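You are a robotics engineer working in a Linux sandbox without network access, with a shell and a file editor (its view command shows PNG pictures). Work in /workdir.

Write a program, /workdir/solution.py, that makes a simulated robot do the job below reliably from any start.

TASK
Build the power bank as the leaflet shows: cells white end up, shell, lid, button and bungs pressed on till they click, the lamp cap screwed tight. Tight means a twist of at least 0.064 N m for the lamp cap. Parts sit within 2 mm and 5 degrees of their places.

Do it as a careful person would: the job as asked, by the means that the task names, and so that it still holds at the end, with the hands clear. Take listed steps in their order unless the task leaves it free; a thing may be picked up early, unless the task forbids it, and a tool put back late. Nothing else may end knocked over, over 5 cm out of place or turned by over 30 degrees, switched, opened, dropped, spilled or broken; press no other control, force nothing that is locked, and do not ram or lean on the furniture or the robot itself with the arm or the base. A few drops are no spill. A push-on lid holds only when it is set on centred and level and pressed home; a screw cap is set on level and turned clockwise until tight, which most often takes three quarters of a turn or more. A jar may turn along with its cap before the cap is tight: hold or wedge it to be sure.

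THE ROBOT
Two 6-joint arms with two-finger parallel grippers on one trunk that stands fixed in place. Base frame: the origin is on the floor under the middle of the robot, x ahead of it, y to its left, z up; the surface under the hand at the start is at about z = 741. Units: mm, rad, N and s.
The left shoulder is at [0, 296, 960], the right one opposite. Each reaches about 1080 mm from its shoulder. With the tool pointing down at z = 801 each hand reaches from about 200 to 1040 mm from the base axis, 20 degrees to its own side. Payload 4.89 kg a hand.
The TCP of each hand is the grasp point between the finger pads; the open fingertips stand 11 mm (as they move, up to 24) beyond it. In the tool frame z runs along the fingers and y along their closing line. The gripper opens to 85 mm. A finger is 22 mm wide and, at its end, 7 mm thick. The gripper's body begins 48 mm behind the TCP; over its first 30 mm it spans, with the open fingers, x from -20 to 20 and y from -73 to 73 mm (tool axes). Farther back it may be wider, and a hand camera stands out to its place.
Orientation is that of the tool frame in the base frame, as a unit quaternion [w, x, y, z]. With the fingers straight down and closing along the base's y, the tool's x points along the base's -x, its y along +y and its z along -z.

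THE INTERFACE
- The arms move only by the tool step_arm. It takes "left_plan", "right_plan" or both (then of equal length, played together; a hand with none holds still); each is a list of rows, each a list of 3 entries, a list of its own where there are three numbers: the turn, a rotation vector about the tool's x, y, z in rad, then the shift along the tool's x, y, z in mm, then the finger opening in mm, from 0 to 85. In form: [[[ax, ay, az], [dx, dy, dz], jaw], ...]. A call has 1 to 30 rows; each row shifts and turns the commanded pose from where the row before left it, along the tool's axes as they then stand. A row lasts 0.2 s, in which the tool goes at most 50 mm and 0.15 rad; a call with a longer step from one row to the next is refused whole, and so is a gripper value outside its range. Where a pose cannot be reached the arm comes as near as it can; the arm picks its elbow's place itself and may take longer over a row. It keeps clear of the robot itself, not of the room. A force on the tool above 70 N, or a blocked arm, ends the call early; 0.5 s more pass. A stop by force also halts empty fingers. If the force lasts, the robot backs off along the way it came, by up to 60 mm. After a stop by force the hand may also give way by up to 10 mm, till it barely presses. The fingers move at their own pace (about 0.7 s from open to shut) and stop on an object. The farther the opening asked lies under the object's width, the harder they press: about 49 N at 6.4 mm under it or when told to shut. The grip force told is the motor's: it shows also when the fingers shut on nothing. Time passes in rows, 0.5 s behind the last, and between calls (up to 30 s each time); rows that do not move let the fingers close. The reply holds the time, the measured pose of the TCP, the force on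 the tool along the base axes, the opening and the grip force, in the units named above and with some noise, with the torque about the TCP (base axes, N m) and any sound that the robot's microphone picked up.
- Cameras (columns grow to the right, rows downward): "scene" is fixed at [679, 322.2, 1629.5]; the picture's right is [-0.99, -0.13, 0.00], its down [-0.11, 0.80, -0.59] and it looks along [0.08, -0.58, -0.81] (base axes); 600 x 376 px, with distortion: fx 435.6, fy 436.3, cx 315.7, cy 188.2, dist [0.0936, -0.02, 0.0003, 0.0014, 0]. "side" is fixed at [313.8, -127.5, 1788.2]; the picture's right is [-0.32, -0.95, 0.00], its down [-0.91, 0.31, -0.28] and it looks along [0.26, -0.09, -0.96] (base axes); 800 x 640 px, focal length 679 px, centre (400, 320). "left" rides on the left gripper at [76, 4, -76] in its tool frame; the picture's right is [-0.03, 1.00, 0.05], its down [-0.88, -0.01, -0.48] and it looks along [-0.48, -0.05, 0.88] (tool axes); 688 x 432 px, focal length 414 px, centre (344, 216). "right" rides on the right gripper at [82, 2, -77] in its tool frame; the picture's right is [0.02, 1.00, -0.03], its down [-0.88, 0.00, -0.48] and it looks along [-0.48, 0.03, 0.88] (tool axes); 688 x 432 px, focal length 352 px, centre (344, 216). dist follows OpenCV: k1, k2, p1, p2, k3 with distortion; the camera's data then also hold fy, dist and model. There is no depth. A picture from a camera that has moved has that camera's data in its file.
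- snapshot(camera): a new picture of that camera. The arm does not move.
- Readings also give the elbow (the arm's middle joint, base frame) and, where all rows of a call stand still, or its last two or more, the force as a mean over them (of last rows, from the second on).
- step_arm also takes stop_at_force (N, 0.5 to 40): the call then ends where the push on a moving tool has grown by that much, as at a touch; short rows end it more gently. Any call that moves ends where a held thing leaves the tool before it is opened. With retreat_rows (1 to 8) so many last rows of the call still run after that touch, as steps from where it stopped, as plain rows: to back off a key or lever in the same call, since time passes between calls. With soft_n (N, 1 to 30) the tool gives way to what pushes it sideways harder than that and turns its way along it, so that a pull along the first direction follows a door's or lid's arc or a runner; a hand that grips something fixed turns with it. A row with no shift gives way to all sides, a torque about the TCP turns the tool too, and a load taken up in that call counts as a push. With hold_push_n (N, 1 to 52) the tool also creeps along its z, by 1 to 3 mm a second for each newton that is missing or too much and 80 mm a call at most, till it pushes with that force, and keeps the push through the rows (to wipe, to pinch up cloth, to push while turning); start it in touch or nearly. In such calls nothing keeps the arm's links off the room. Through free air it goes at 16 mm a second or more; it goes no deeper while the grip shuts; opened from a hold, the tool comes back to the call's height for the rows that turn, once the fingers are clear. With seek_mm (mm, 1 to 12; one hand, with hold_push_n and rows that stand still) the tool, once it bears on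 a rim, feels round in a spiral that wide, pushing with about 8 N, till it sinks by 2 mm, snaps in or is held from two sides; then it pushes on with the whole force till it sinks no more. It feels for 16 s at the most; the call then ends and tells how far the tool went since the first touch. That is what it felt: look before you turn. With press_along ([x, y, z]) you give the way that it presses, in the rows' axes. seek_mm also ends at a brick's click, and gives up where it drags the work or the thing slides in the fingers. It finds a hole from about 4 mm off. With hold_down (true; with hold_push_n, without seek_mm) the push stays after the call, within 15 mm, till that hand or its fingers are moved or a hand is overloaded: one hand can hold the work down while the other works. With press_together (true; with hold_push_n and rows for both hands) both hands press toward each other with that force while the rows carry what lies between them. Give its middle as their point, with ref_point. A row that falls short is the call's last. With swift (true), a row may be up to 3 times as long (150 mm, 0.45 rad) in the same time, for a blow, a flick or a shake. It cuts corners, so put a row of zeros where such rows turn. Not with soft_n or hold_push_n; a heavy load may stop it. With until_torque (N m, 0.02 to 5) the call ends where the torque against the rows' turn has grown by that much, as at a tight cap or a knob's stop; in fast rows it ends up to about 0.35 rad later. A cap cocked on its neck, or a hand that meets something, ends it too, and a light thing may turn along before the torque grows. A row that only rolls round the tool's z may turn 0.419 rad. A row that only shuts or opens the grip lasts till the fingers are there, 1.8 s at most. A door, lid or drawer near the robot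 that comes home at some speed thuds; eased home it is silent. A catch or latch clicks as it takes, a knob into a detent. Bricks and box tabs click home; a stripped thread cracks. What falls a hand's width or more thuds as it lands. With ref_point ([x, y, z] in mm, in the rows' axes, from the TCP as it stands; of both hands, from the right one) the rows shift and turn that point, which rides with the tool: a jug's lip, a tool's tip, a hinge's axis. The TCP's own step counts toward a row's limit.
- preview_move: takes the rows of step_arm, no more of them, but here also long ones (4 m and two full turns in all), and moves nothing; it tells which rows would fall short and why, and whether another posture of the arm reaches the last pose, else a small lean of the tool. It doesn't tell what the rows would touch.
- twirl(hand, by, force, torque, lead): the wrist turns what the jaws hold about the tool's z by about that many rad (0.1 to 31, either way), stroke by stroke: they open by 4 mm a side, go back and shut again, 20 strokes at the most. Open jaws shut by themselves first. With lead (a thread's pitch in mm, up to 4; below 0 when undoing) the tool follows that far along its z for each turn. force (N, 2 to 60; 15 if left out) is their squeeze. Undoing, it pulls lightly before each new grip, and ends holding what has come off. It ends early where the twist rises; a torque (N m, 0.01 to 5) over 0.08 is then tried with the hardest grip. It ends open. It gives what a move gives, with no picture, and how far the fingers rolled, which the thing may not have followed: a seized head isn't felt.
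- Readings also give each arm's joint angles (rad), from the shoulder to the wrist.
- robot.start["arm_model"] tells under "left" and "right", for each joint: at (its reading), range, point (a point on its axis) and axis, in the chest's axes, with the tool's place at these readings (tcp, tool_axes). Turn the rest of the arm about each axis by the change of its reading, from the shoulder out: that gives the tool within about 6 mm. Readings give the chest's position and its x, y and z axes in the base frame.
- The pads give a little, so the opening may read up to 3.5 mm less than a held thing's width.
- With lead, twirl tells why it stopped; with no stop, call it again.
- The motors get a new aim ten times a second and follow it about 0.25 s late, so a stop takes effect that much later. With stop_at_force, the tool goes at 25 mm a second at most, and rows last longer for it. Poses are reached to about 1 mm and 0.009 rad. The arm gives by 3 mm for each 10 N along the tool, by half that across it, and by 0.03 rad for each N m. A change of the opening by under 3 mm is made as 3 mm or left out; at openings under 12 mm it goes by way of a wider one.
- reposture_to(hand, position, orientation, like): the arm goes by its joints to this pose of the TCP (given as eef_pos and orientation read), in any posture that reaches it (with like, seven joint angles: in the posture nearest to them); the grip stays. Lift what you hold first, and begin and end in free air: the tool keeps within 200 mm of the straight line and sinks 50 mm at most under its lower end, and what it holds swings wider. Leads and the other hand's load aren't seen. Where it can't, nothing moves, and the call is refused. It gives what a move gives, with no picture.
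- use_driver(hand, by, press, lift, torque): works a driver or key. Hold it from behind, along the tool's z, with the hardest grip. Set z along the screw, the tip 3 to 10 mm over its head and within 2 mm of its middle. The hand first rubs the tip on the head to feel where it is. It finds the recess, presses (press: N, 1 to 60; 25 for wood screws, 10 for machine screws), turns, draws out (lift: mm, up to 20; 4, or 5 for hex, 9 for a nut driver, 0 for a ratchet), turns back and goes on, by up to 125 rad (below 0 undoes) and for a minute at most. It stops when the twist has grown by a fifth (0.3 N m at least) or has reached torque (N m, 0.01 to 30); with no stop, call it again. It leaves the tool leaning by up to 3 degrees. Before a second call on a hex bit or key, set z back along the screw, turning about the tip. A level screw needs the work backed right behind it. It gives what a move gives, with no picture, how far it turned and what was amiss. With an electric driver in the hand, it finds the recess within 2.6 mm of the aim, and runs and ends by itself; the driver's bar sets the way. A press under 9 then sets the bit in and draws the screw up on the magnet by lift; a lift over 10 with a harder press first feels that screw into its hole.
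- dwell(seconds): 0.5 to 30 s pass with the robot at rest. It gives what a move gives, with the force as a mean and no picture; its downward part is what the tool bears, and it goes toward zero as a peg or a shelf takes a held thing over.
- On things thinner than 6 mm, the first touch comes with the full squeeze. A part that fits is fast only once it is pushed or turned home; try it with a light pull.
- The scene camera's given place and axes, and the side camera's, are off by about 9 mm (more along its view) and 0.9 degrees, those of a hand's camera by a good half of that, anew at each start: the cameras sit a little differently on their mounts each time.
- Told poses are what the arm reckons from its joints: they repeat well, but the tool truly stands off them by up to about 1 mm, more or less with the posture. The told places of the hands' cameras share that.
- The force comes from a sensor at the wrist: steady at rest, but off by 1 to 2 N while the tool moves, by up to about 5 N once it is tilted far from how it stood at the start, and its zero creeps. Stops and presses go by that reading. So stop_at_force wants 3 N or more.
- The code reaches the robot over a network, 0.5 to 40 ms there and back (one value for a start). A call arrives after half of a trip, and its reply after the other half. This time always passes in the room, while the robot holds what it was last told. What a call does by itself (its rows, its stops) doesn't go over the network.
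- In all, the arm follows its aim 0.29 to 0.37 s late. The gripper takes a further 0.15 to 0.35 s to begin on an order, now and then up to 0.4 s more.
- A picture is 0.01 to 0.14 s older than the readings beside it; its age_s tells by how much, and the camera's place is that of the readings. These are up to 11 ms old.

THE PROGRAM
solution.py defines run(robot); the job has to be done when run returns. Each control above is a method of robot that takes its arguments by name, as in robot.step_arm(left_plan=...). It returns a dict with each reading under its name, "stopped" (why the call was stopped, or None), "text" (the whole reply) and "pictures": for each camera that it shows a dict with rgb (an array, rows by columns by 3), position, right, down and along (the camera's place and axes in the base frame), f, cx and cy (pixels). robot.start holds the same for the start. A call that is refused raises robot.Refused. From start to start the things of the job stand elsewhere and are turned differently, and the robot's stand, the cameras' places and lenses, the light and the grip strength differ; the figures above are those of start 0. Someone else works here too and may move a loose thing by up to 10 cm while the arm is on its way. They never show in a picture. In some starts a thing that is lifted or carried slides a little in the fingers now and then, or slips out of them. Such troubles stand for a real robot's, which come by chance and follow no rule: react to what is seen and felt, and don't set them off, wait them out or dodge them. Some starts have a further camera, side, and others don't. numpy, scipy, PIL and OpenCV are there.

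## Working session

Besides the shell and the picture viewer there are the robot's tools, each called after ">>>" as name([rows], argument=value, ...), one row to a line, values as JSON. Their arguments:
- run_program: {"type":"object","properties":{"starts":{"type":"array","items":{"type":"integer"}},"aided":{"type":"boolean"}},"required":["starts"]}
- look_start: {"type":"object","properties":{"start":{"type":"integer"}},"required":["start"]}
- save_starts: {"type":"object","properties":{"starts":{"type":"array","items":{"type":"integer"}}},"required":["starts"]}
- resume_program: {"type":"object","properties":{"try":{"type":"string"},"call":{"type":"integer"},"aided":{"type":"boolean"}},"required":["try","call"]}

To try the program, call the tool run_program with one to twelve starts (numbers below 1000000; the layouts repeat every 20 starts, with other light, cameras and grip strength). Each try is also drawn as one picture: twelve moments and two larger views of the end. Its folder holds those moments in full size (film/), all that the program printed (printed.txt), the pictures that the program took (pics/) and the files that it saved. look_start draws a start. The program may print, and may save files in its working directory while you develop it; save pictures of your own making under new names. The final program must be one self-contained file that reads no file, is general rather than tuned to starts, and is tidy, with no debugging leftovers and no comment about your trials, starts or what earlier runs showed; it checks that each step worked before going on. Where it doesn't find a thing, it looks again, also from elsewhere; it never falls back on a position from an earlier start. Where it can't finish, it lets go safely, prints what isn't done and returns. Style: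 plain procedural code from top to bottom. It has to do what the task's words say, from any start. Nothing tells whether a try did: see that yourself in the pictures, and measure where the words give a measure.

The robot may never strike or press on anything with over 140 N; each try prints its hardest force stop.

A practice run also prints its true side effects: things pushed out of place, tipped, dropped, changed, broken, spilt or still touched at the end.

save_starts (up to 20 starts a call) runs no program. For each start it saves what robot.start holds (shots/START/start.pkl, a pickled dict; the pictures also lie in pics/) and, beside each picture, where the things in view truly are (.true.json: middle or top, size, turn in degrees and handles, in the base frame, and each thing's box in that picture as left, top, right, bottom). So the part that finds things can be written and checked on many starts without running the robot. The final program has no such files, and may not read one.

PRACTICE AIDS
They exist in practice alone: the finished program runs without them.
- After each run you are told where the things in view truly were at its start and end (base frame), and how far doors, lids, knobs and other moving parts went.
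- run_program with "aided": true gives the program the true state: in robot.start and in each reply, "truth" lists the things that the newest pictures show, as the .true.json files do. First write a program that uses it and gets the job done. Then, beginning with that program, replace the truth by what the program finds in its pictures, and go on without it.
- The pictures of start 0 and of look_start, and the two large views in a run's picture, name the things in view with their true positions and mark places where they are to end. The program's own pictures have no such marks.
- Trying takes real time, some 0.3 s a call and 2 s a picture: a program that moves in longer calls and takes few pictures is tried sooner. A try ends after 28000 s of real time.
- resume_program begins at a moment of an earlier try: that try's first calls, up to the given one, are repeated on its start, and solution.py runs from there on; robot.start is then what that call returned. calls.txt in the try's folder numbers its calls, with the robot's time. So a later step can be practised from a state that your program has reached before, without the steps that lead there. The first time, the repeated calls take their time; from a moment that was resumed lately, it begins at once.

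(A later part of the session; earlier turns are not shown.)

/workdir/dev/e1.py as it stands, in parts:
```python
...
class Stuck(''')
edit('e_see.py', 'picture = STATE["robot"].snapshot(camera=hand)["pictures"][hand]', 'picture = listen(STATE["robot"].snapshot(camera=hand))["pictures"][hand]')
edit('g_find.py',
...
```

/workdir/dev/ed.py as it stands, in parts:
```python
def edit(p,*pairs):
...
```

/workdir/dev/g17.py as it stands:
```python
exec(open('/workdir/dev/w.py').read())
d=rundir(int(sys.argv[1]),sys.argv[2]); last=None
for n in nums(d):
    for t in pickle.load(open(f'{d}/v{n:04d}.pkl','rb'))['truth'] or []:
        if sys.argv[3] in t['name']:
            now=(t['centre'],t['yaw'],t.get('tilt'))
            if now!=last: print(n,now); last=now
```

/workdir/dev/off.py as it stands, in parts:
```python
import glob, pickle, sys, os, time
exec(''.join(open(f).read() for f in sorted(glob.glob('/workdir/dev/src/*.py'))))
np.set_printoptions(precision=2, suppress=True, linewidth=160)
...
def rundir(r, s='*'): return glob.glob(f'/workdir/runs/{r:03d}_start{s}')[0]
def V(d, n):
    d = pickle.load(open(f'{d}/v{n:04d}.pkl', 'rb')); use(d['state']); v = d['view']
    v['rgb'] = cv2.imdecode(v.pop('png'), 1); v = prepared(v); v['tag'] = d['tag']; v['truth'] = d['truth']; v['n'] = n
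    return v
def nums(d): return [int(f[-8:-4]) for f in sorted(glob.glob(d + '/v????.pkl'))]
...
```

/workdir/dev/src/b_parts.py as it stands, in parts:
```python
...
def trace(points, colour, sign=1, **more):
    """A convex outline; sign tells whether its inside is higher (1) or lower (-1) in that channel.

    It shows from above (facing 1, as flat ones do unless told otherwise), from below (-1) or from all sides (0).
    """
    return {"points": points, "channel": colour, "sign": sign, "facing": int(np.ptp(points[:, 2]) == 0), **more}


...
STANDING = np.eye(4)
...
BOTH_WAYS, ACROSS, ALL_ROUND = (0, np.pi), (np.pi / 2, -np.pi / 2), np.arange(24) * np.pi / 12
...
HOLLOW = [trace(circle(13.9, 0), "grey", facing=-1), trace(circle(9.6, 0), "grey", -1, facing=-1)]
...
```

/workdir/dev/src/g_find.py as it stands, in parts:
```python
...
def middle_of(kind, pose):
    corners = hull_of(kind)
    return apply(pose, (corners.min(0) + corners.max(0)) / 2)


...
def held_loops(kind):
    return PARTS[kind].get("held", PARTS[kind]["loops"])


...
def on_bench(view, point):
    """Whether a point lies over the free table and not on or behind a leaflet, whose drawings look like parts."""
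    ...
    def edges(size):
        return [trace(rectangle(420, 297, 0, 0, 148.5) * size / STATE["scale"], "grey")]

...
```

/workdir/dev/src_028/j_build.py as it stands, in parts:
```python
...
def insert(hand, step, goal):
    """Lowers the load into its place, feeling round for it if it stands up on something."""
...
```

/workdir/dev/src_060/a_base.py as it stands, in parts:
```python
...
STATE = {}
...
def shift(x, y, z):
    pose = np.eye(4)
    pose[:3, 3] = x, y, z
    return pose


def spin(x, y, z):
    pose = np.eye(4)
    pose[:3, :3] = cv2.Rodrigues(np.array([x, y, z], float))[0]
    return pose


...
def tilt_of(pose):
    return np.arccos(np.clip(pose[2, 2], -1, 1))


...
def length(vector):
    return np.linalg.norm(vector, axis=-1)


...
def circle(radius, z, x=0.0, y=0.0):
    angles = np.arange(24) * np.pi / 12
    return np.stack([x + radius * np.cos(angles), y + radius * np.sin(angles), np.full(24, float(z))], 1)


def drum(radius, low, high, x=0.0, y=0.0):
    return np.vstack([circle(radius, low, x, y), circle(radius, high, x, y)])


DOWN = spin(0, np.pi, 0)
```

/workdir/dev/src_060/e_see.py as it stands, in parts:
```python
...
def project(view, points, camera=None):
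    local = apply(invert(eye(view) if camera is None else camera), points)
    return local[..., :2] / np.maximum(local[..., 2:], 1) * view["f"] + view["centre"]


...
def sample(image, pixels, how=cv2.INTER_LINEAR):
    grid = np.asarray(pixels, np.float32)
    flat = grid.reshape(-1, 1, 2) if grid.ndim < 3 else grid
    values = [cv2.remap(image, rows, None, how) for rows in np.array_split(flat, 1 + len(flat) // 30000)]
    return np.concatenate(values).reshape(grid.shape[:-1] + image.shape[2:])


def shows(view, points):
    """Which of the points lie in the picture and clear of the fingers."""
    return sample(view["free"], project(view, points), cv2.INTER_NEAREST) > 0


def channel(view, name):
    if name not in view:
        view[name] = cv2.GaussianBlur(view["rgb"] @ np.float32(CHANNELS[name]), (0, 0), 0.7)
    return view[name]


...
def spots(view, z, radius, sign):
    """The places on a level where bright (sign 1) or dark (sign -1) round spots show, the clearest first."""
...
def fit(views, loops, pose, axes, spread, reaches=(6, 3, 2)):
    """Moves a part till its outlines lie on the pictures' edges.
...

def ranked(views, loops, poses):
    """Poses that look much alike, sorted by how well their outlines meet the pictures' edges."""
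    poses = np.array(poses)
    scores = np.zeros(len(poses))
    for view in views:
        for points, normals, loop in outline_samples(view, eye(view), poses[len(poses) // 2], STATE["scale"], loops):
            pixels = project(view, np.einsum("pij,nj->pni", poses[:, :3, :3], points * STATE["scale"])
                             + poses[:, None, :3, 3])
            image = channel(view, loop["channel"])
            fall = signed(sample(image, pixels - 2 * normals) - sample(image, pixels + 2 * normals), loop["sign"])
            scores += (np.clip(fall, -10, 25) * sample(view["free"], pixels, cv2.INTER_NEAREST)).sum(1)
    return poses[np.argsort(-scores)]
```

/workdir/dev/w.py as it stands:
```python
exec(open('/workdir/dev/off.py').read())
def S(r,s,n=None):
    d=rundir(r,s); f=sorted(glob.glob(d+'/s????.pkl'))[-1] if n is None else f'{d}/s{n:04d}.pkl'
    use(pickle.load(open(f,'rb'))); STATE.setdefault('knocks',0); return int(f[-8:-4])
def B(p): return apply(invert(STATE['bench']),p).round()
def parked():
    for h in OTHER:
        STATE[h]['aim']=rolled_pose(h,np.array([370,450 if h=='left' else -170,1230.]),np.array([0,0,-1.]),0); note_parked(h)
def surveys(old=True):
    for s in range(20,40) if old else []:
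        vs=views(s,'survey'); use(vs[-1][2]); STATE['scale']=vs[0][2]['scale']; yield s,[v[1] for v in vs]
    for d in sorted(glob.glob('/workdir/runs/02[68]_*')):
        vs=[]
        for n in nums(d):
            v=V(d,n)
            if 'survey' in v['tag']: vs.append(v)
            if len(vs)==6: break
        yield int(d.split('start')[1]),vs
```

>>> run_program(starts=[240,241,242,243,244,245,246,247], aided=true)

```text
start 240: the program ran to its end; ended at 2602 s after 1302 calls; force stops 0; side effects: none; picture: runs/067_start240/film.png
truly, at the start (base frame, mm): purple cell middle [566.0, 39.0, 771.0], turned -180.0 degrees; purple cell middle [801.0, 46.0, 771.0], turned -39.0 degrees; purple cell middle [592.0, -69.0, 775.0], turned 75.0 degrees; purple cell middle [772.0, -110.0, 771.0], turned 72.0 degrees; purple cell middle [585.0, -105.0, 775.0], turned 30.0 degrees; purple cell middle [623.0, -113.0, 775.0], turned -60.0 degrees; purple cell middle [677.0, -109.0, 771.0], turned 151.0 degrees; purple cell middle [713.0, -169.0, 771.0], turned 116.0 degrees; fibre divider middle [855.0, -117.0, 774.0], turned -82.0 degrees; charging board middle [860.0, -157.0, 779.0], turned -82.0 degrees; cell spacer middle [939.0, 24.0, 749.0], turned -150.0 degrees; contact plate middle [805.0, -255.0, 757.0], turned -111.0 degrees; case shell middle [773.0, -500.0, 767.0], turned -93.0 degrees; case lid middle [671.0, -510.0, 749.0], turned -80.0 degrees; lamp cap middle [674.0, -616.0, 748.0], turned -78.0 degrees; button cap middle [666.0, -659.0, 746.0], turned -118.0 degrees
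truly, at the end (base frame, mm): purple cell middle [728.0, -242.0, 783.0], turned 140.0 degrees; purple cell middle [720.0, -288.0, 783.0], turned -123.0 degrees; purple cell middle [717.0, -311.0, 783.0], turned 19.0 degrees; purple cell middle [700.0, -261.0, 783.0], turned 138.0 degrees; purple cell middle [692.0, -306.0, 783.0], turned 66.0 degrees; purple cell middle [724.0, -265.0, 783.0], turned -130.0 degrees; purple cell middle [704.0, -238.0, 783.0], turned 142.0 degrees; purple cell middle [697.0, -284.0, 783.0], turned -178.0 degrees; fibre divider middle [702.0, -323.0, 781.0], turned -99.0 degrees; charging board middle [700.0, -340.0, 786.0], turned 81.0 degrees; cell spacer middle [710.0, -274.0, 813.0], turned 80.0 degrees; contact plate middle [710.0, -275.0, 819.0], turned 80.0 degrees; case shell middle [707.0, -290.0, 789.0], turned -99.0 degrees; case lid middle [707.0, -290.0, 829.0], turned -99.0 degrees; lamp cap middle [714.0, -252.0, 839.0], turned -104.0 degrees; button cap middle [707.0, -295.0, 837.0], turned -161.0 degrees
the cell slipped out of the fingers
the board slipped out of the fingers
the board could not be reached, as the fingers met something
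the board could not be reached, as the fingers met something
the board lies otherwise than it seemed
the plate slipped out of the fingers
the board lies where no hand gets at it
the shell slipped out of the fingers
the lid slipped out of the fingers
the button slipped out of the fingers
the cap slipped out of the fingers
the bung is no longer between the fingers
the bung slipped out of the fingers
the power bank is built

start 241: the program ran to its end; ended at 2533 s after 1209 calls; force stops 0; side effects: none; picture: runs/067_start241/film.png
truly, at the start (base frame, mm): purple cell middle [625.0, 54.0, 781.0], turned -103.0 degrees; purple cell middle [854.0, -33.0, 781.0], turned -28.0 degrees; purple cell middle [734.0, -16.0, 785.0], turned -18.0 degrees; purple cell middle [778.0, -26.0, 785.0], turned -121.0 degrees; purple cell middle [724.0, -59.0, 785.0], turned 6.0 degrees; purple cell middle [768.0, -69.0, 785.0], turned -63.0 degrees; purple cell middle [638.0, -153.0, 781.0], turned -92.0 degrees; purple cell middle [710.0, -167.0, 781.0], turned 79.0 degrees; fibre divider middle [892.0, -131.0, 784.0], turned -106.0 degrees; charging board middle [879.0, -176.0, 790.0], turned -106.0 degrees; cell spacer middle [942.0, -21.0, 754.0], turned 114.0 degrees; contact plate middle [842.0, -282.0, 762.0], turned -98.0 degrees; case shell middle [834.0, -431.0, 775.0], turned -88.0 degrees; case lid middle [747.0, -608.0, 755.0], turned 67.0 degrees; lamp cap middle [648.0, -389.0, 754.0], turned 43.0 degrees; button cap middle [503.0, -506.0, 751.0], turned -89.0 degrees
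truly, at the end (base frame, mm): purple cell middle [750.0, -225.0, 794.0], turned -128.0 degrees; purple cell middle [777.0, -230.0, 794.0], turned -53.0 degrees; purple cell middle [763.0, -310.0, 794.0], turned -78.0 degrees; purple cell middle [773.0, -256.0, 794.0], turned 169.0 degrees; purple cell middle [736.0, -305.0, 794.0], turned 69.0 degrees; purple cell middle [740.0, -279.0, 794.0], turned -2.0 degrees; purple cell middle [745.0, -252.0, 794.0], turned -26.0 degrees; purple cell middle [768.0, -283.0, 794.0], turned 9.0 degrees; fibre divider middle [746.0, -327.0, 792.0], turned -100.0 degrees; charging board middle [743.0, -343.0, 798.0], turned -100.0 degrees; cell spacer middle [756.0, -268.0, 829.0], turned 80.0 degrees; contact plate middle [756.0, -268.0, 837.0], turned -100.0 degrees; case shell middle [753.0, -286.0, 802.0], turned -100.0 degrees; case lid middle [753.0, -286.0, 848.0], turned -100.0 degrees; lamp cap middle [572.0, -173.0, 761.0], turned 80.0 degrees; button cap middle [752.0, -291.0, 857.0], turned 27.0 degrees
the cell slipped out of the fingers
the cell slipped out of the fingers
the cell slipped out of the fingers
the spacer slipped out of the fingers
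the shell slipped out of the fingers
the lid slipped out of the fingers
the button slipped out of the fingers
the cap slipped out of the fingers
the right hand did not get to its place
no loose cap is to be seen
not fitted: cap, bung, bung

start 242: the program ran to its end; ended at 1953 s after 992 calls; force stops 0; side effects: none; picture: runs/067_start242/film.png
truly, at the start (base frame, mm): purple cell middle [574.0, 100.0, 772.0], turned 142.0 degrees; purple cell middle [678.0, 183.0, 776.0], turned 118.0 degrees; purple cell middle [648.0, 135.0, 776.0], turned -17.0 degrees; purple cell middle [687.0, 146.0, 776.0], turned -154.0 degrees; purple cell middle [658.0, 97.0, 776.0], turned -135.0 degrees; purple cell middle [697.0, 108.0, 776.0], turned 89.0 degrees; purple cell middle [619.0, -92.0, 772.0], turned 101.0 degrees; purple cell middle [675.0, -190.0, 772.0], turned -136.0 degrees; fibre divider middle [787.0, 94.0, 774.0], turned -88.0 degrees; charging board middle [788.0, 51.0, 779.0], turned -88.0 degrees; cell spacer middle [576.0, -326.0, 748.0], turned -63.0 degrees; contact plate middle [868.0, -96.0, 754.0], turned -93.0 degrees; case shell middle [949.0, -378.0, 767.0], turned -8.0 degrees; case lid middle [530.0, -3.0, 748.0], turned -12.0 degrees; lamp cap middle [579.0, -109.0, 747.0], turned -122.0 degrees; button cap middle [679.0, -471.0, 745.0], turned 65.0 degrees
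truly, at the end (base frame, mm): purple cell middle [744.0, -45.0, 783.0], turned 122.0 degrees; purple cell middle [748.0, -70.0, 783.0], turned 41.0 degrees; purple cell middle [727.0, -98.0, 783.0], turned 23.0 degrees; purple cell middle [731.0, -121.0, 783.0], turned -114.0 degrees; purple cell middle [751.0, -94.0, 783.0], turned 160.0 degrees; purple cell middle [756.0, -118.0, 783.0], turned 69.0 degrees; purple cell middle [718.0, -49.0, 783.0], turned 110.0 degrees; purple cell middle [722.0, -73.0, 783.0], turned -52.0 degrees; fibre divider middle [480.0, -126.0, 741.0], turned 131.0 degrees; charging board middle [788.0, 51.0, 779.0], turned -88.0 degrees; cell spacer middle [576.0, -326.0, 748.0], turned -63.0 degrees; contact plate middle [868.0, -96.0, 754.0], turned -93.0 degrees; case shell middle [949.0, -378.0, 767.0], turned -8.0 degrees; case lid middle [530.0, -3.0, 748.0], turned -12.0 degrees; lamp cap middle [566.0, -130.0, 747.0], turned -119.0 degrees; button cap middle [679.0, -471.0, 745.0], turned 65.0 degrees
the cell slipped out of the fingers
the divider slipped out of the fingers
the divider slipped out of the fingers
the divider could not be fitted
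not fitted: divider, board, spacer, plate, shell, lid, button, cap, bung, bung

start 243: the program ran to its end; ended at 2962 s after 1626 calls; force stops 0; side effects: none; picture: runs/067_start243/film.png
truly, at the start (base frame, mm): purple cell middle [615.0, 6.0, 768.0], turned -133.0 degrees; purple cell middle [713.0, 159.0, 772.0], turned -131.0 degrees; purple cell middle [688.0, 109.0, 772.0], turned -10.0 degrees; purple cell middle [726.0, 123.0, 772.0], turned 142.0 degrees; purple cell middle [702.0, 73.0, 772.0], turned 138.0 degrees; purple cell middle [739.0, 87.0, 772.0], turned -111.0 degrees; purple cell middle [715.0, 38.0, 772.0], turned 68.0 degrees; purple cell middle [858.0, -101.0, 768.0], turned -61.0 degrees; fibre divider middle [858.0, 32.0, 770.0], turned -101.0 degrees; charging board middle [850.0, -9.0, 776.0], turned -101.0 degrees; cell spacer middle [912.0, -157.0, 755.0], turned 103.0 degrees; contact plate middle [875.0, 169.0, 742.0], turned 16.0 degrees; case shell middle [843.0, -465.0, 763.0], turned 84.0 degrees; case lid middle [609.0, -198.0, 745.0], turned -70.0 degrees; lamp cap middle [760.0, -399.0, 744.0], turned 153.0 degrees; button cap middle [864.0, -201.0, 742.0], turned -84.0 degrees
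truly, at the end (base frame, mm): purple cell middle [771.0, -121.0, 779.0], turned -163.0 degrees; purple cell middle [747.0, -145.0, 779.0], turned -116.0 degrees; purple cell middle [772.0, -145.0, 779.0], turned -99.0 degrees; purple cell middle [772.0, -169.0, 779.0], turned 68.0 degrees; purple cell middle [748.0, -193.0, 779.0], turned 153.0 degrees; purple cell middle [747.0, -169.0, 779.0], turned -79.0 degrees; purple cell middle [773.0, -193.0, 779.0], turned -166.0 degrees; purple cell middle [746.0, -121.0, 779.0], turned -61.0 degrees; fibre divider middle [761.0, -212.0, 778.0], turned -89.0 degrees; charging board middle [761.0, -230.0, 783.0], turned 91.0 degrees; cell spacer middle [760.0, -157.0, 811.0], turned -89.0 degrees; contact plate middle [760.0, -157.0, 817.0], turned -88.0 degrees; case shell middle [760.0, -174.0, 787.0], turned 91.0 degrees; case lid middle [760.0, -174.0, 827.0], turned -89.0 degrees; lamp cap middle [759.0, -134.0, 838.0], turned 146.0 degrees; button cap middle [760.0, -179.0, 836.0], turned -138.0 degrees
the cell slipped out of the fingers
the cell could not be reached, as the fingers met something
the cell could not be reached, as the fingers met something
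the cell could not be reached, as the fingers met something
the cell could not be reached, as the fingers met something
the board slipped out of the fingers
the board slipped out of the fingers
the board does not go in
the board does not go in
the lid slipped out of the fingers
the cap slipped out of the fingers
the bung is not where it was seen
the bung slipped out of the fingers
the bung slipped out of the fingers
the power bank is built

start 244: the program ran to its end; ended at 3403 s after 1536 calls; force stops 0; side effects: none; picture: runs/067_start244/film.png
truly, at the start (base frame, mm): purple cell middle [702.0, 195.0, 765.0], turned 48.0 degrees; purple cell middle [816.0, 47.0, 765.0], turned 61.0 degrees; purple cell middle [553.0, 37.0, 769.0], turned 29.0 degrees; purple cell middle [748.0, 104.0, 765.0], turned -115.0 degrees; purple cell middle [543.0, -3.0, 769.0], turned 179.0 degrees; purple cell middle [584.0, -13.0, 769.0], turned -139.0 degrees; purple cell middle [585.0, -202.0, 765.0], turned 175.0 degrees; purple cell middle [748.0, -178.0, 765.0], turned -99.0 degrees; fibre divider middle [710.0, 27.0, 768.0], turned -90.0 degrees; charging board middle [710.0, -18.0, 773.0], turned -90.0 degrees; cell spacer middle [540.0, -275.0, 740.0], turned -4.0 degrees; contact plate middle [820.0, -119.0, 747.0], turned 80.0 degrees; case shell middle [800.0, -462.0, 773.0], turned -97.0 degrees; case lid middle [860.0, 145.0, 740.0], turned 17.0 degrees; lamp cap middle [632.0, -356.0, 740.0], turned -64.0 degrees; button cap middle [578.0, -551.0, 737.0], turned -121.0 degrees
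truly, at the end (base frame, mm): purple cell middle [670.0, -198.0, 777.0], turned 118.0 degrees; purple cell middle [699.0, -122.0, 777.0], turned -4.0 degrees; purple cell middle [673.0, -120.0, 777.0], turned 161.0 degrees; purple cell middle [699.0, -147.0, 777.0], turned 144.0 degrees; purple cell middle [696.0, -199.0, 777.0], turned 110.0 degrees; purple cell middle [698.0, -173.0, 777.0], turned -162.0 degrees; fibre divider middle [682.0, -216.0, 776.0], turned 87.0 degrees; charging board middle [681.0, -236.0, 781.0], turned -93.0 degrees; cell spacer middle [685.0, -159.0, 810.0], turned 87.0 degrees; contact plate middle [685.0, -160.0, 818.0], turned -93.0 degrees; case shell middle [684.0, -177.0, 785.0], turned 87.0 degrees; case lid middle [684.0, -177.0, 829.0], turned -93.0 degrees; lamp cap middle [686.0, -134.0, 840.0], turned -26.0 degrees; button cap middle [684.0, -182.0, 837.0], turned 34.0 degrees; port bung middle [669.0, -234.0, 834.0], turned -92.0 degrees; port bung middle [694.0, -235.0, 834.0], turned 88.0 degrees
the cell slipped out of the fingers
the divider slipped out of the fingers
the spacer slipped out of the fingers
the plate slipped out of the fingers
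the shell slipped out of the fingers
the lid slipped out of the fingers
the button slipped out of the fingers
the button lies otherwise than it seemed
the button lies otherwise than it seemed
the button was not gripped as it should be
the button lies otherwise than it seemed
the button lies otherwise than it seemed
the button lies otherwise than it seemed
the button lies otherwise than it seemed
the button lies otherwise than it seemed
the button lies otherwise than it seemed
the cap slipped out of the fingers
the bung is not where it was seen
the bung slipped out of the fingers
the bung could not be reached, as the fingers met something
the bung could not be reached, as the fingers met something
the bung could not be reached, as the fingers met something
the power bank is built

start 245: the program ran to its end; ended at 2266 s after 1283 calls; force stops 0; side effects: none; picture: runs/067_start245/film.png
truly, at the start (base frame, mm): purple cell middle [714.0, 306.0, 762.0], turned -166.0 degrees; purple cell middle [688.0, 238.0, 765.0], turned -35.0 degrees; purple cell middle [557.0, 201.0, 762.0], turned -11.0 degrees; purple cell middle [684.0, 201.0, 765.0], turned 165.0 degrees; purple cell middle [642.0, 167.0, 765.0], turned 19.0 degrees; purple cell middle [681.0, 164.0, 765.0], turned 92.0 degrees; purple cell middle [638.0, 130.0, 765.0], turned -78.0 degrees; purple cell middle [616.0, 25.0, 762.0], turned 175.0 degrees; fibre divider middle [821.0, 196.0, 764.0], turned -109.0 degrees; charging board middle [808.0, 158.0, 769.0], turned -109.0 degrees; cell spacer middle [887.0, 381.0, 739.0], turned -166.0 degrees; contact plate middle [905.0, -2.0, 746.0], turned -92.0 degrees; case shell middle [938.0, -204.0, 757.0], turned 136.0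 degrees; case lid middle [836.0, -290.0, 739.0], turned -84.0 degrees; lamp cap middle [702.0, -201.0, 738.0], turned -85.0 degrees; button cap middle [1014.0, -312.0, 736.0], turned -40.0 degrees
truly, at the end (base frame, mm): purple cell middle [774.0, -26.0, 773.0], turned -78.0 degrees; purple cell middle [751.0, -31.0, 773.0], turned 24.0 degrees; purple cell middle [757.0, 43.0, 773.0], turned -42.0 degrees; purple cell middle [745.0, -8.0, 773.0], turned -136.0 degrees; purple cell middle [739.0, 14.0, 773.0], turned 78.0 degrees; purple cell middle [769.0, -3.0, 773.0], turned 31.0 degrees; purple cell middle [764.0, 19.0, 773.0], turned -134.0 degrees; purple cell middle [734.0, 37.0, 773.0], turned 174.0 degrees; fibre divider middle [767.0, -45.0, 771.0], turned 103.0 degrees; charging board middle [770.0, -59.0, 776.0], turned 104.0 degrees; cell spacer middle [754.0, 5.0, 803.0], turned -76.0 degrees; contact plate middle [754.0, 5.0, 810.0], turned 104.0 degrees; case shell middle [758.0, -10.0, 780.0], turned 104.0 degrees; case lid middle [758.0, -10.0, 820.0], turned -76.0 degrees; lamp cap middle [749.0, 28.0, 830.0], turned -37.0 degrees; button cap middle [759.0, -15.0, 828.0], turned -68.0 degrees
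the cell slipped out of the fingers
the shell slipped out of the fingers
the button slipped out of the fingers
the bung is not where it was seen
the bung slipped out of the fingers
the bung is no longer between the fingers
the bung could not be fitted
not fitted: bung, bung

start 246: the program ran to its end; ended at 1874 s after 958 calls; force stops 0; side effects: none; picture: runs/067_start246/film.png
truly, at the start (base frame, mm): purple cell middle [751.0, -100.0, 776.0], turned -141.0 degrees; purple cell middle [653.0, -47.0, 780.0], turned -66.0 degrees; purple cell middle [605.0, -75.0, 780.0], turned -50.0 degrees; purple cell middle [644.0, -85.0, 780.0], turned 102.0 degrees; purple cell middle [595.0, -112.0, 780.0], turned -2.0 degrees; purple cell middle [635.0, -122.0, 780.0], turned 59.0 degrees; purple cell middle [586.0, -150.0, 780.0], turned 61.0 degrees; purple cell middle [823.0, -224.0, 776.0], turned -80.0 degrees; fibre divider middle [804.0, -123.0, 779.0], turned -113.0 degrees; charging board middle [787.0, -162.0, 784.0], turned -113.0 degrees; cell spacer middle [770.0, 10.0, 753.0], turned 86.0 degrees; contact plate middle [856.0, -317.0, 759.0], turned -120.0 degrees; case shell middle [800.0, -548.0, 771.0], turned 143.0 degrees; case lid middle [541.0, -302.0, 753.0], turned 6.0 degrees; lamp cap middle [578.0, -395.0, 752.0], turned -77.0 degrees; button cap middle [660.0, -422.0, 750.0], turned -112.0 degrees
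truly, at the end (base frame, mm): purple cell middle [719.0, -266.0, 788.0], turned -153.0 degrees; purple cell middle [713.0, -290.0, 788.0], turned -18.0 degrees; purple cell middle [733.0, -319.0, 788.0], turned -122.0 degrees; purple cell middle [738.0, -295.0, 788.0], turned 30.0 degrees; purple cell middle [703.0, -337.0, 788.0], turned 46.0 degrees; purple cell middle [709.0, -313.0, 788.0], turned 123.0 degrees; purple cell middle [728.0, -342.0, 788.0], turned -11.0 degrees; purple cell middle [743.0, -271.0, 788.0], turned -91.0 degrees; fibre divider middle [713.0, -355.0, 786.0], turned -102.0 degrees; charging board middle [709.0, -371.0, 791.0], turned -102.0 degrees; cell spacer middle [723.0, -304.0, 819.0], turned 78.0 degrees; contact plate middle [724.0, -304.0, 826.0], turned -101.0 degrees; case shell middle [720.0, -320.0, 795.0], turned -102.0 degrees; case lid middle [720.0, -320.0, 836.0], turned -102.0 degrees; lamp cap middle [705.0, -286.0, 847.0], turned -83.0 degrees; button cap middle [719.0, -325.0, 844.0], turned -126.0 degrees
the board slipped out of the fingers
the plate slipped out of the fingers
the shell slipped out of the fingers
the lid could not be reached, as the fingers met something
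the lid slipped out of the fingers
the cap is not where it was seen
the cap slipped out of the fingers
no loose cap is to be seen
not fitted: cap, bung, bung

start 247: the program ran to its end; ended at 1819 s after 848 calls; force stops 0; side effects: none; picture: runs/067_start247/film.png
truly, at the start (base frame, mm): purple cell middle [646.0, -33.0, 769.0], turned -105.0 degrees; purple cell middle [632.0, -104.0, 773.0], turned 138.0 degrees; purple cell middle [587.0, -132.0, 773.0], turned -158.0 degrees; purple cell middle [624.0, -141.0, 773.0], turned 52.0 degrees; purple cell middle [579.0, -168.0, 773.0], turned -146.0 degrees; purple cell middle [617.0, -177.0, 773.0], turned 5.0 degrees; purple cell middle [571.0, -205.0, 773.0], turned 114.0 degrees; purple cell middle [519.0, -297.0, 769.0], turned 156.0 degrees; fibre divider middle [708.0, -198.0, 772.0], turned -100.0 degrees; charging board middle [701.0, -238.0, 777.0], turned -100.0 degrees; cell spacer middle [436.0, -190.0, 747.0], turned -80.0 degrees; contact plate middle [714.0, -420.0, 754.0], turned -99.0 degrees; case shell middle [610.0, -655.0, 776.0], turned -97.0 degrees; case lid middle [381.0, -343.0, 747.0], turned -153.0 degrees; lamp cap middle [613.0, -526.0, 746.0], turned -144.0 degrees; button cap middle [696.0, -421.0, 744.0], turned -121.0 degrees
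truly, at the end (base frame, mm): purple cell middle [617.0, -333.0, 781.0], turned -127.0 degrees; purple cell middle [614.0, -356.0, 781.0], turned 71.0 degrees; purple cell middle [590.0, -353.0, 781.0], turned 89.0 degrees; purple cell middle [587.0, -375.0, 781.0], turned -61.0 degrees; purple cell middle [584.0, -399.0, 781.0], turned 102.0 degrees; purple cell middle [611.0, -378.0, 781.0], turned -63.0 degrees; purple cell middle [608.0, -402.0, 781.0], turned 47.0 degrees; purple cell middle [593.0, -330.0, 781.0], turned 148.0 degrees; fibre divider middle [376.0, -234.0, 740.0], turned -135.0 degrees; charging board middle [701.0, -238.0, 777.0], turned -100.0 degrees; cell spacer middle [391.0, -110.0, 747.0], turned -80.0 degrees; contact plate middle [714.0, -420.0, 754.0], turned -100.0 degrees; case shell middle [610.0, -655.0, 776.0], turned -97.0 degrees; case lid middle [381.0, -343.0, 747.0], turned -153.0 degrees; lamp cap middle [613.0, -526.0, 746.0], turned -144.0 degrees; button cap middle [696.0, -421.0, 744.0], turned -121.0 degrees
the divider slipped out of the fingers
the divider was not gripped as it should be
the divider was not gripped as it should be
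the divider was not gripped as it should be
the divider was not gripped as it should be
the divider was not gripped as it should be
the divider slipped out of the fingers
the divider slipped out of the fingers
the divider slipped out of the fingers
the divider slipped out of the fingers
the divider slipped out of the fingers
the divider slipped out of the fingers
the divider could not be fitted
not fitted: divider, board, spacer, plate, shell, lid, button, cap, bung, bung
```

```bash
cd /workdir/dev; cat > after.sh <<'E'
#!/bin/bash
# after.sh RUN START PATTERN [lines] [exclude]
d=/workdir/runs/$(printf %03d $1)_start$2; n=$(grep -m1 "$3" $d/notes.txt | cut -d' ' -f1); awk -v n=$n '$1>=n' $d/notes.txt | grep -v -E "${5:-ends|free|press}" | cut -c1-120 | head -${4:-20}
E
chmod +x after.sh; ./after.sh 67 241 "DROP cap" 12; ./after.sh 67 246 "DROP cap" 12; for s in 241 246; do python3 g17.py 67 $s "lamp cap" | tail -2; done
```

```text
962 DROP cap 6 17
963 TROUBLE Trouble('the cap slipped out of the fingers') None thud
969 sighting cap 1.0 [ 56.89 -74.46  12.85]
978 examined cap 0.86 0.85 [ 56.8 -75.   16.3] 179.89
978 examined cap 0.86 0.85 [ 56.8 -75.   16.3] 179.84
978 examined cap 0.85 0.85 [ 56.8 -75.   16.3] 179.74
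978 examined cap 0.85 0.85 [ 56.9 -75.   16.3] 179.81
978 examined cap 0.83 0.84 [ 56.8 -75.   16.3] 179.82
978 examined cap 0.83 0.85 [ 56.8 -75.   16.3] 179.79
978 examined cap 0.83 0.84 [ 56.8 -75.   16.3] 179.83
978 examined cap 0.83 0.85 [ 56.8 -75.   16.3] 179.72
978 examined cap 0.0 0.14 [ 76.  -63.   39.1] 1.74
763 DROP cap 13 18
764 TROUBLE Trouble('the cap slipped out of the fingers') None None
770 sighting cap 0.51 [-181.48 -166.42    5.07]
779 examined cap 0.25 0.21 [-179.9 -164.5   14.3] 170.82
779 sighting cap 0.46 [-249.8  -158.2    19.42]
788 examined cap 0.23 0.0 [-249.8 -158.2   20.7] 178.9
788 sighting cap 0.29 [-40.82   0.36  52.83]
801 sighting cap 0.55 [-138.97 -125.36   10.5 ]
810 examined cap 0.28 0.26 [-139. -125.   15.] 178.9
810 sighting cap 0.55 [-138.95 -125.26   10.32]
810 sighting cap 0.54 [-177.43 -123.87   10.21]
819 examined cap 0.27 0.25 [-177.4 -123.9   14.9] 178.75
998 ([571.0, -173.0, 804.0], 79.0, 93)
1012 ([572.0, -173.0, 761.0], 80.0, 90)
490 ([526.0, -344.0, 752.0], -97.0, 0)
766 ([705.0, -286.0, 847.0], -83.0, 0)
```

```bash
cd /workdir/dev; awk '$1>978' ../runs/067_start241/notes.txt | grep -v -E "ends|free" | cut -c1-110 | head -14; cat zt.py; ls ../runs/067_start241/v10[0-3]*.pkl ../runs/067_start246/v07[67]*.pkl | xargs -n1 basename | tr '\n' ' '
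```

```text
985 TROUBLE Trouble('the right hand did not get to its place') None None
989 cap right 1.0 3 cost 20.93 share 0.94 [ 0.5  0.3 -0.1  1.2  0.1 -0.2] z 16.35
995 grip -0.09 [-1.0, -0.9, 1.1]
998 in hand 0.46 0.47 [-0.2 -0.5  0.9 -0. ] 
1007 down 0 0 0.38 None
1016 sighting cap 0.67 [19.24 83.03 17.61]
1024 examined cap 0.33 0.0 [20.8 83.3 10. ] 11.8
1024 sighting cap 0.6 [20.85 95.89  5.95]
1024 sighting cap 0.53 [-257.24  -21.46   14.57]
1033 examined cap 0.27 0.25 [-259.7  -20.6   16.1] 179.41
1033 sighting cap 0.53 [-256.95  -21.87   15.27]
1033 sighting cap 0.52 [-257.73  -68.06   17.19]
1042 examined cap 0.26 0.0 [-257.7  -67.9   21.6] 178.43
1054 sighting cap 0.44 [-173.93  -22.67   10.25]
# zt.py run start r name:n,n,n ... crops centred on the truth
exec(open('/workdir/dev/w.py').read())
d=rundir(int(sys.argv[1]),sys.argv[2]); ims=[]
for a in sys.argv[4:]:
    k,ns=a.split(':')
    for n in ns.split(','):
        v=V(d,int(n)); t=[t for t in v['truth'] if NAMES.get(t['name'])==k]
        t=max(t,key=lambda t:t.get('tilt',0)); x,y=project(v,np.array(t['centre']))
        r=0.62*max(max(t['size']),40)*v['f']/length(eye(v)[:3,3]-t['centre']); q=160/r
        ims.append(label(cv2.warpAffine(bgr(v),np.array([[q,0,-(x-r)*q],[0,q,-(y-r)*q]]),(320,320),flags=cv2.INTER_CUBIC),f"{n} {t.get('tilt')}"))
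sheet(ims,int(sys.argv[3]))
v1012.pkl v1014.pkl v1016.pkl v1018.pkl v1020.pkl v1022.pkl v1024.pkl v1027.pkl v1029.pkl v1031.pkl v1033.pkl v1036.pkl v1038.pkl v0761.pkl v0766.pkl v0768.pkl v0770.pkl v0773.pkl v0775.pkl v0777.pkl v0779.pkl 
```

```bash
cd /workdir/dev; python3 zt.py 67 241 3 cap:1012,1014,1016; cp v.png v2.png; python3 zt.py 67 246 3 cap:766,768,770; python3 -c "
import cv2,numpy as np
cv2.imwrite('v.png',np.vstack([cv2.imread('v2.png'),cv2.imread('v.png')]))"
```

```text
(no output)
```

View /workdir/dev/v.png

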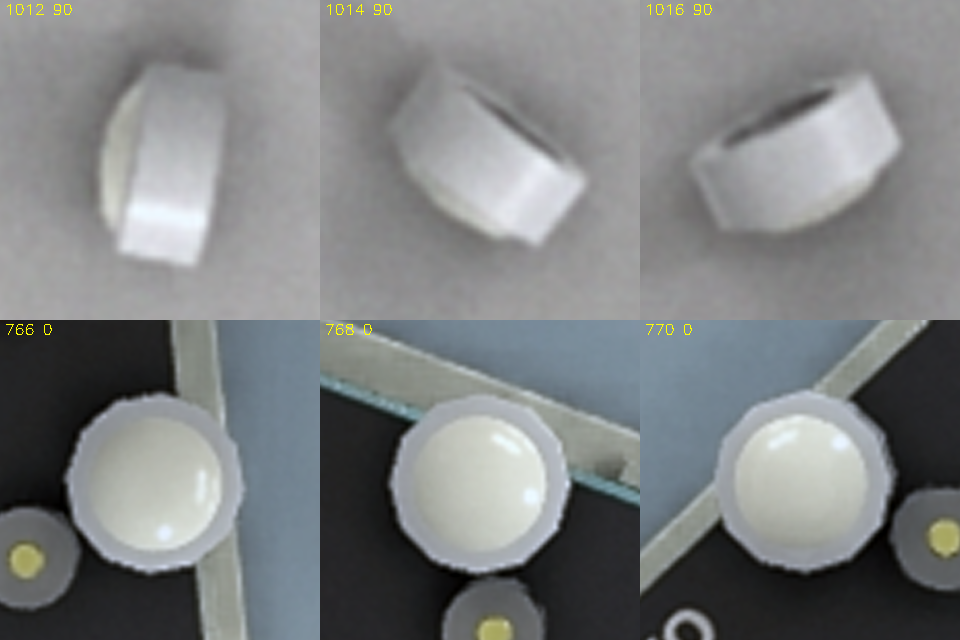

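```bash
cd /workdir/dev; cp -r src src_066; cat > /tmp/e.py <<'E'
import sys; sys.path.insert(0,'/workdir/dev')
from ed import edit
edit('e_see.py','''def ranked(views, loops, poses):
    """Poses that look much alike, sorted by how well their outlines meet the pictures' edges."""
    poses = np.array(poses)
''','''def edge_scores(views, loops, poses):
    """How well the outlines meet the pictures' edges, for an array of poses that look much alike."""
''','''    return poses[np.argsort(-scores)]
''','''    return scores


def best_of(views, loops, poses):
    return poses[edge_scores(views, loops, np.array(poses)).argmax()]
''')
import re,glob
for f in glob.glob('/workdir/dev/src/*.py'):
    s=open(f).read()
    while 'ranked(' in s:
        i=s.index('ranked('); j=i+7; depth=1
        while depth: depth+={'(':1,')':-1}.get(s[j],0); j+=1
        assert s[j:j+3]=='[0]',s[i:j+5]
        s=s[:i]+'best_of('+s[i+7:j].replace('\n','\n ' if not s[i:j].split('\n')[0].endswith('[') else '\n')+s[j+3:]
    open(f,'w').write(s)
E
python3 /tmp/e.py; cat > g18.py <<'E'
exec(open('/workdir/dev/w.py').read())
SIL=np.vstack([drum(13.9,0,11),circle(5,14.4)])
SETS={'signed':HOLLOW+[trace(SIL,'grey',1)], 'signed+dome':HOLLOW+[trace(SIL,'grey',1),trace(circle(10,11),'warm',1)],'held':held_loops('cap')}
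def bright_points(views):
    points=[]
    for z in range(10,125,12):
        seen=[spots(view,STATE['table']+z,10*STATE['scale'],1)[:25] for view in views]
        for i,(view,own) in enumerate(zip(views,seen)):
            for other in seen[:i]:
                for a,b in zip(*np.nonzero(length(own[:,None]-other)<6)):
                    if on_bench(view,own[a]): points.append((a+b+3*length(own[a]-other[b]),(own[a]+other[b])/2))
    points.sort(key=lambda item:item[0])
    return [p for i,(_,p) in enumerate(points) if all(length(p-o)>14 for _,o in points[:i])]
NUD=np.array([shift(x,y,z) for x in range(-4,5,2) for y in range(-4,5,2) for z in range(-15,7,3)])
TURNS=[STANDING,DOWN]+[spin(0,0,yaw)@spin(0,s,0) for s,step in ((.7,3),(np.pi/2,1),(2.4,3)) for yaw in ALL_ROUND[::step]]
for r,s,last,c in ((67,241,1016,3),(67,241,1054,6),(67,246,770,3),(67,246,801,6),(67,241,969,3),(67,241,978,4)):
    d=rundir(r,s); N=nums(d); i=N.index(last); vs=[V(d,n) for n in N[i-c+1:i+1]]
    tr=[t for v in vs for t in v['truth'] if t['name']=='lamp cap'][0]
    t0=time.time(); P_=bright_points(vs); e=length(np.array(P_)-tr['centre']); print(s,last,'tilt',tr['tilt'],len(P_),'rank',e.argmin(),P_[e.argmin()]-tr['centre'],round(time.time()-t0,1))
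    for name,loops in SETS.items():
        t0=time.time(); out=[]
        for p in P_[:20]:
            ws=[v for v in vs if shows(v,p[None]).all()]
            groups=[NUD@shift(*p)@turn@shift(0,0,-6) for turn in TURNS]
            sc=np.concatenate([edge_scores(ws,loops,g) for g in groups]); pose=np.concatenate(groups)[sc.argmax()]
            q,sh=fit(ws,loops,pose,pose,[4,4,4,.1,.1,.1])[:2]
            out.append((round(float(sh),2),int(length(middle_of('cap',q)-tr['centre'])),int(np.degrees(tilt_of(q)))))
        print('   ',name,sorted(out)[::-1][:4],round(time.time()-t0,1))
E
python3 g18.py
```

```text
241 1016 tilt 90 70 rank 28 [109.91  58.92  30.77] 1.5
    signed [(0.39, 192, 73), (0.38, 166, 75), (0.37, 195, 72), (0.37, 166, 75)] 9.8
    signed+dome [(0.39, 192, 73), (0.37, 195, 72), (0.37, 166, 75), (0.34, 199, 76)] 11.7
    held [(0.52, 151, 32), (0.47, 175, 109), (0.45, 165, 104), (0.44, 179, 110)] 11.2
241 1054 tilt 90 41 rank 26 [117.88  51.4   30.77] 3.1
    signed [(0.41, 509, 82), (0.39, 143, 84), (0.33, 278, 81), (0.32, 229, 94)] 10.4
    signed+dome [(0.32, 509, 82), (0.32, 229, 94), (0.31, 231, 84), (0.28, 142, 80)] 12.5
    held [(0.44, 147, 78), (0.38, 230, 92), (0.36, 175, 5), (0.36, 153, 40)] 12.0
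246 770 tilt 0 60 rank 0 [ 4.24 -1.94  4.71] 1.5
    signed [(0.61, 224, 125), (0.57, 0, 155), (0.55, 231, 127), (0.47, 255, 155)] 7.7
    signed+dome [(0.61, 224, 125), (0.57, 0, 155), (0.55, 231, 127), (0.47, 255, 155)] 9.0
    held [(0.93, 2, 1), (0.69, 265, 70), (0.63, 264, 73), (0.5, 32, 5)] 8.6
246 801 tilt 0 42 rank 2 [ 2.9   4.86 -7.29] 3.0
    signed [(0.48, 252, 70), (0.45, 207, 79), (0.45, 181, 84), (0.41, 5, 154)] 7.4
    signed+dome [(0.48, 252, 70), (0.45, 207, 79), (0.45, 181, 84), (0.41, 5, 154)] 8.7
    held [(0.82, 2, 44), (0.38, 222, 87), (0.36, 279, 102), (0.32, 267, 47)] 8.4Traceback (most recent call last):
  File "/workdir/dev/g18.py", line 18, in <module>
    tr=[t for v in vs for t in v['truth'] if t['name']=='lamp cap'][0]
       ~~~~~~~~~~~~~~~~~~~~~~~~~~~~~~~~~~~~~~~~~~~~~~~~~~~~~~~~~~~~^^^
IndexError: list index out of range
```

```bash
cd /workdir/dev; cat > g19.py <<'E'
exec(open('/workdir/dev/w.py').read())
def alone(view,p):
    g=channel(view,'grey'); s=STATE['scale']
    ring=sample(g,project(view,p+circle(19*s,0))); mid=sample(g,project(view,p+circle(3*s,0)))
    return mid.mean()/np.sort(ring)[-2]
for r,s,last,c in ((67,241,1016,3),(67,241,1054,6),(67,246,770,3),(67,246,801,6)):
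    d=rundir(r,s); N=nums(d); i=N.index(last); vs=[V(d,n) for n in N[i-c+1:i+1]]
    tr=[t for v in vs for t in v['truth'] if t['name']=='lamp cap'][0]; c=np.array(tr['centre'])+[0,0,8 if tr['tilt'] else 3]
    for v in vs:
        if not shows(v,c[None]).all(): continue
        o=[]
        for rad in (7,10):
            P_=spots(v,c[2],rad*STATE['scale'],1); e=length(P_-c); a=np.array([alone(v,p) for p in P_]); k=e.argmin()
            o.append((rad,len(P_),int(k),round(float(e[k]),1),round(float(a[k]),2),int((a>a[k]).sum()),int((a>1.05).sum())))
        print(s,v['n'],o)
    if s==241:
        a=STATE['astray']['cap']; loops=held_loops('cap'); ws=[v for v in vs if shows(v,c[None]).all()]
        p=best_of(ws,loops,[shift(0,0,-f)@a for f in range(-15,130)]); q,sh=fit(ws,loops,p,p,[4,4,4,.1,.1,.1])[:2]; print('falls',sh,middle_of('cap',q)-tr['centre'],np.degrees(tilt_of(q)))
E
python3 g19.py
```

```text
241 1012 [(7, 106, 32, 6.4, 1.34, 4, 8), (10, 82, 42, 3.5, 1.29, 3, 6)]
241 1014 [(7, 83, 7, 6.6, 1.37, 3, 7), (10, 82, 33, 4.0, 1.31, 2, 3)]
241 1016 [(7, 76, 0, 7.4, 1.37, 0, 3), (10, 71, 26, 4.6, 1.35, 0, 3)]
falls 0.6145833333333334 [-0.73  0.03  2.23] 84.6255023166781
241 1044 [(7, 110, 3, 12.7, 1.37, 2, 6), (10, 101, 9, 8.6, 1.4, 1, 2)]
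241 1052 [(7, 100, 26, 6.2, 1.23, 1, 2), (10, 84, 83, 2.2, 1.07, 1, 3)]
241 1054 [(7, 91, 23, 7.2, 1.36, 4, 7), (10, 92, 41, 3.3, 1.29, 4, 5)]
falls 0.5520833333333334 [ 0.87  0.76 -1.6 ] 82.23696401123364
246 766 [(7, 108, 6, 7.8, 0.89, 74, 4), (10, 101, 1, 5.2, 1.22, 2, 3)]
246 768 [(7, 77, 3, 7.8, 0.96, 38, 3), (10, 86, 0, 4.8, 1.11, 0, 1)]
246 770 [(7, 64, 2, 8.0, 0.94, 31, 2), (10, 60, 1, 4.8, 1.29, 1, 2)]
246 801 [(7, 84, 2, 8.0, 1.31, 1, 2), (10, 67, 1, 4.8, 1.43, 0, 1)]
```

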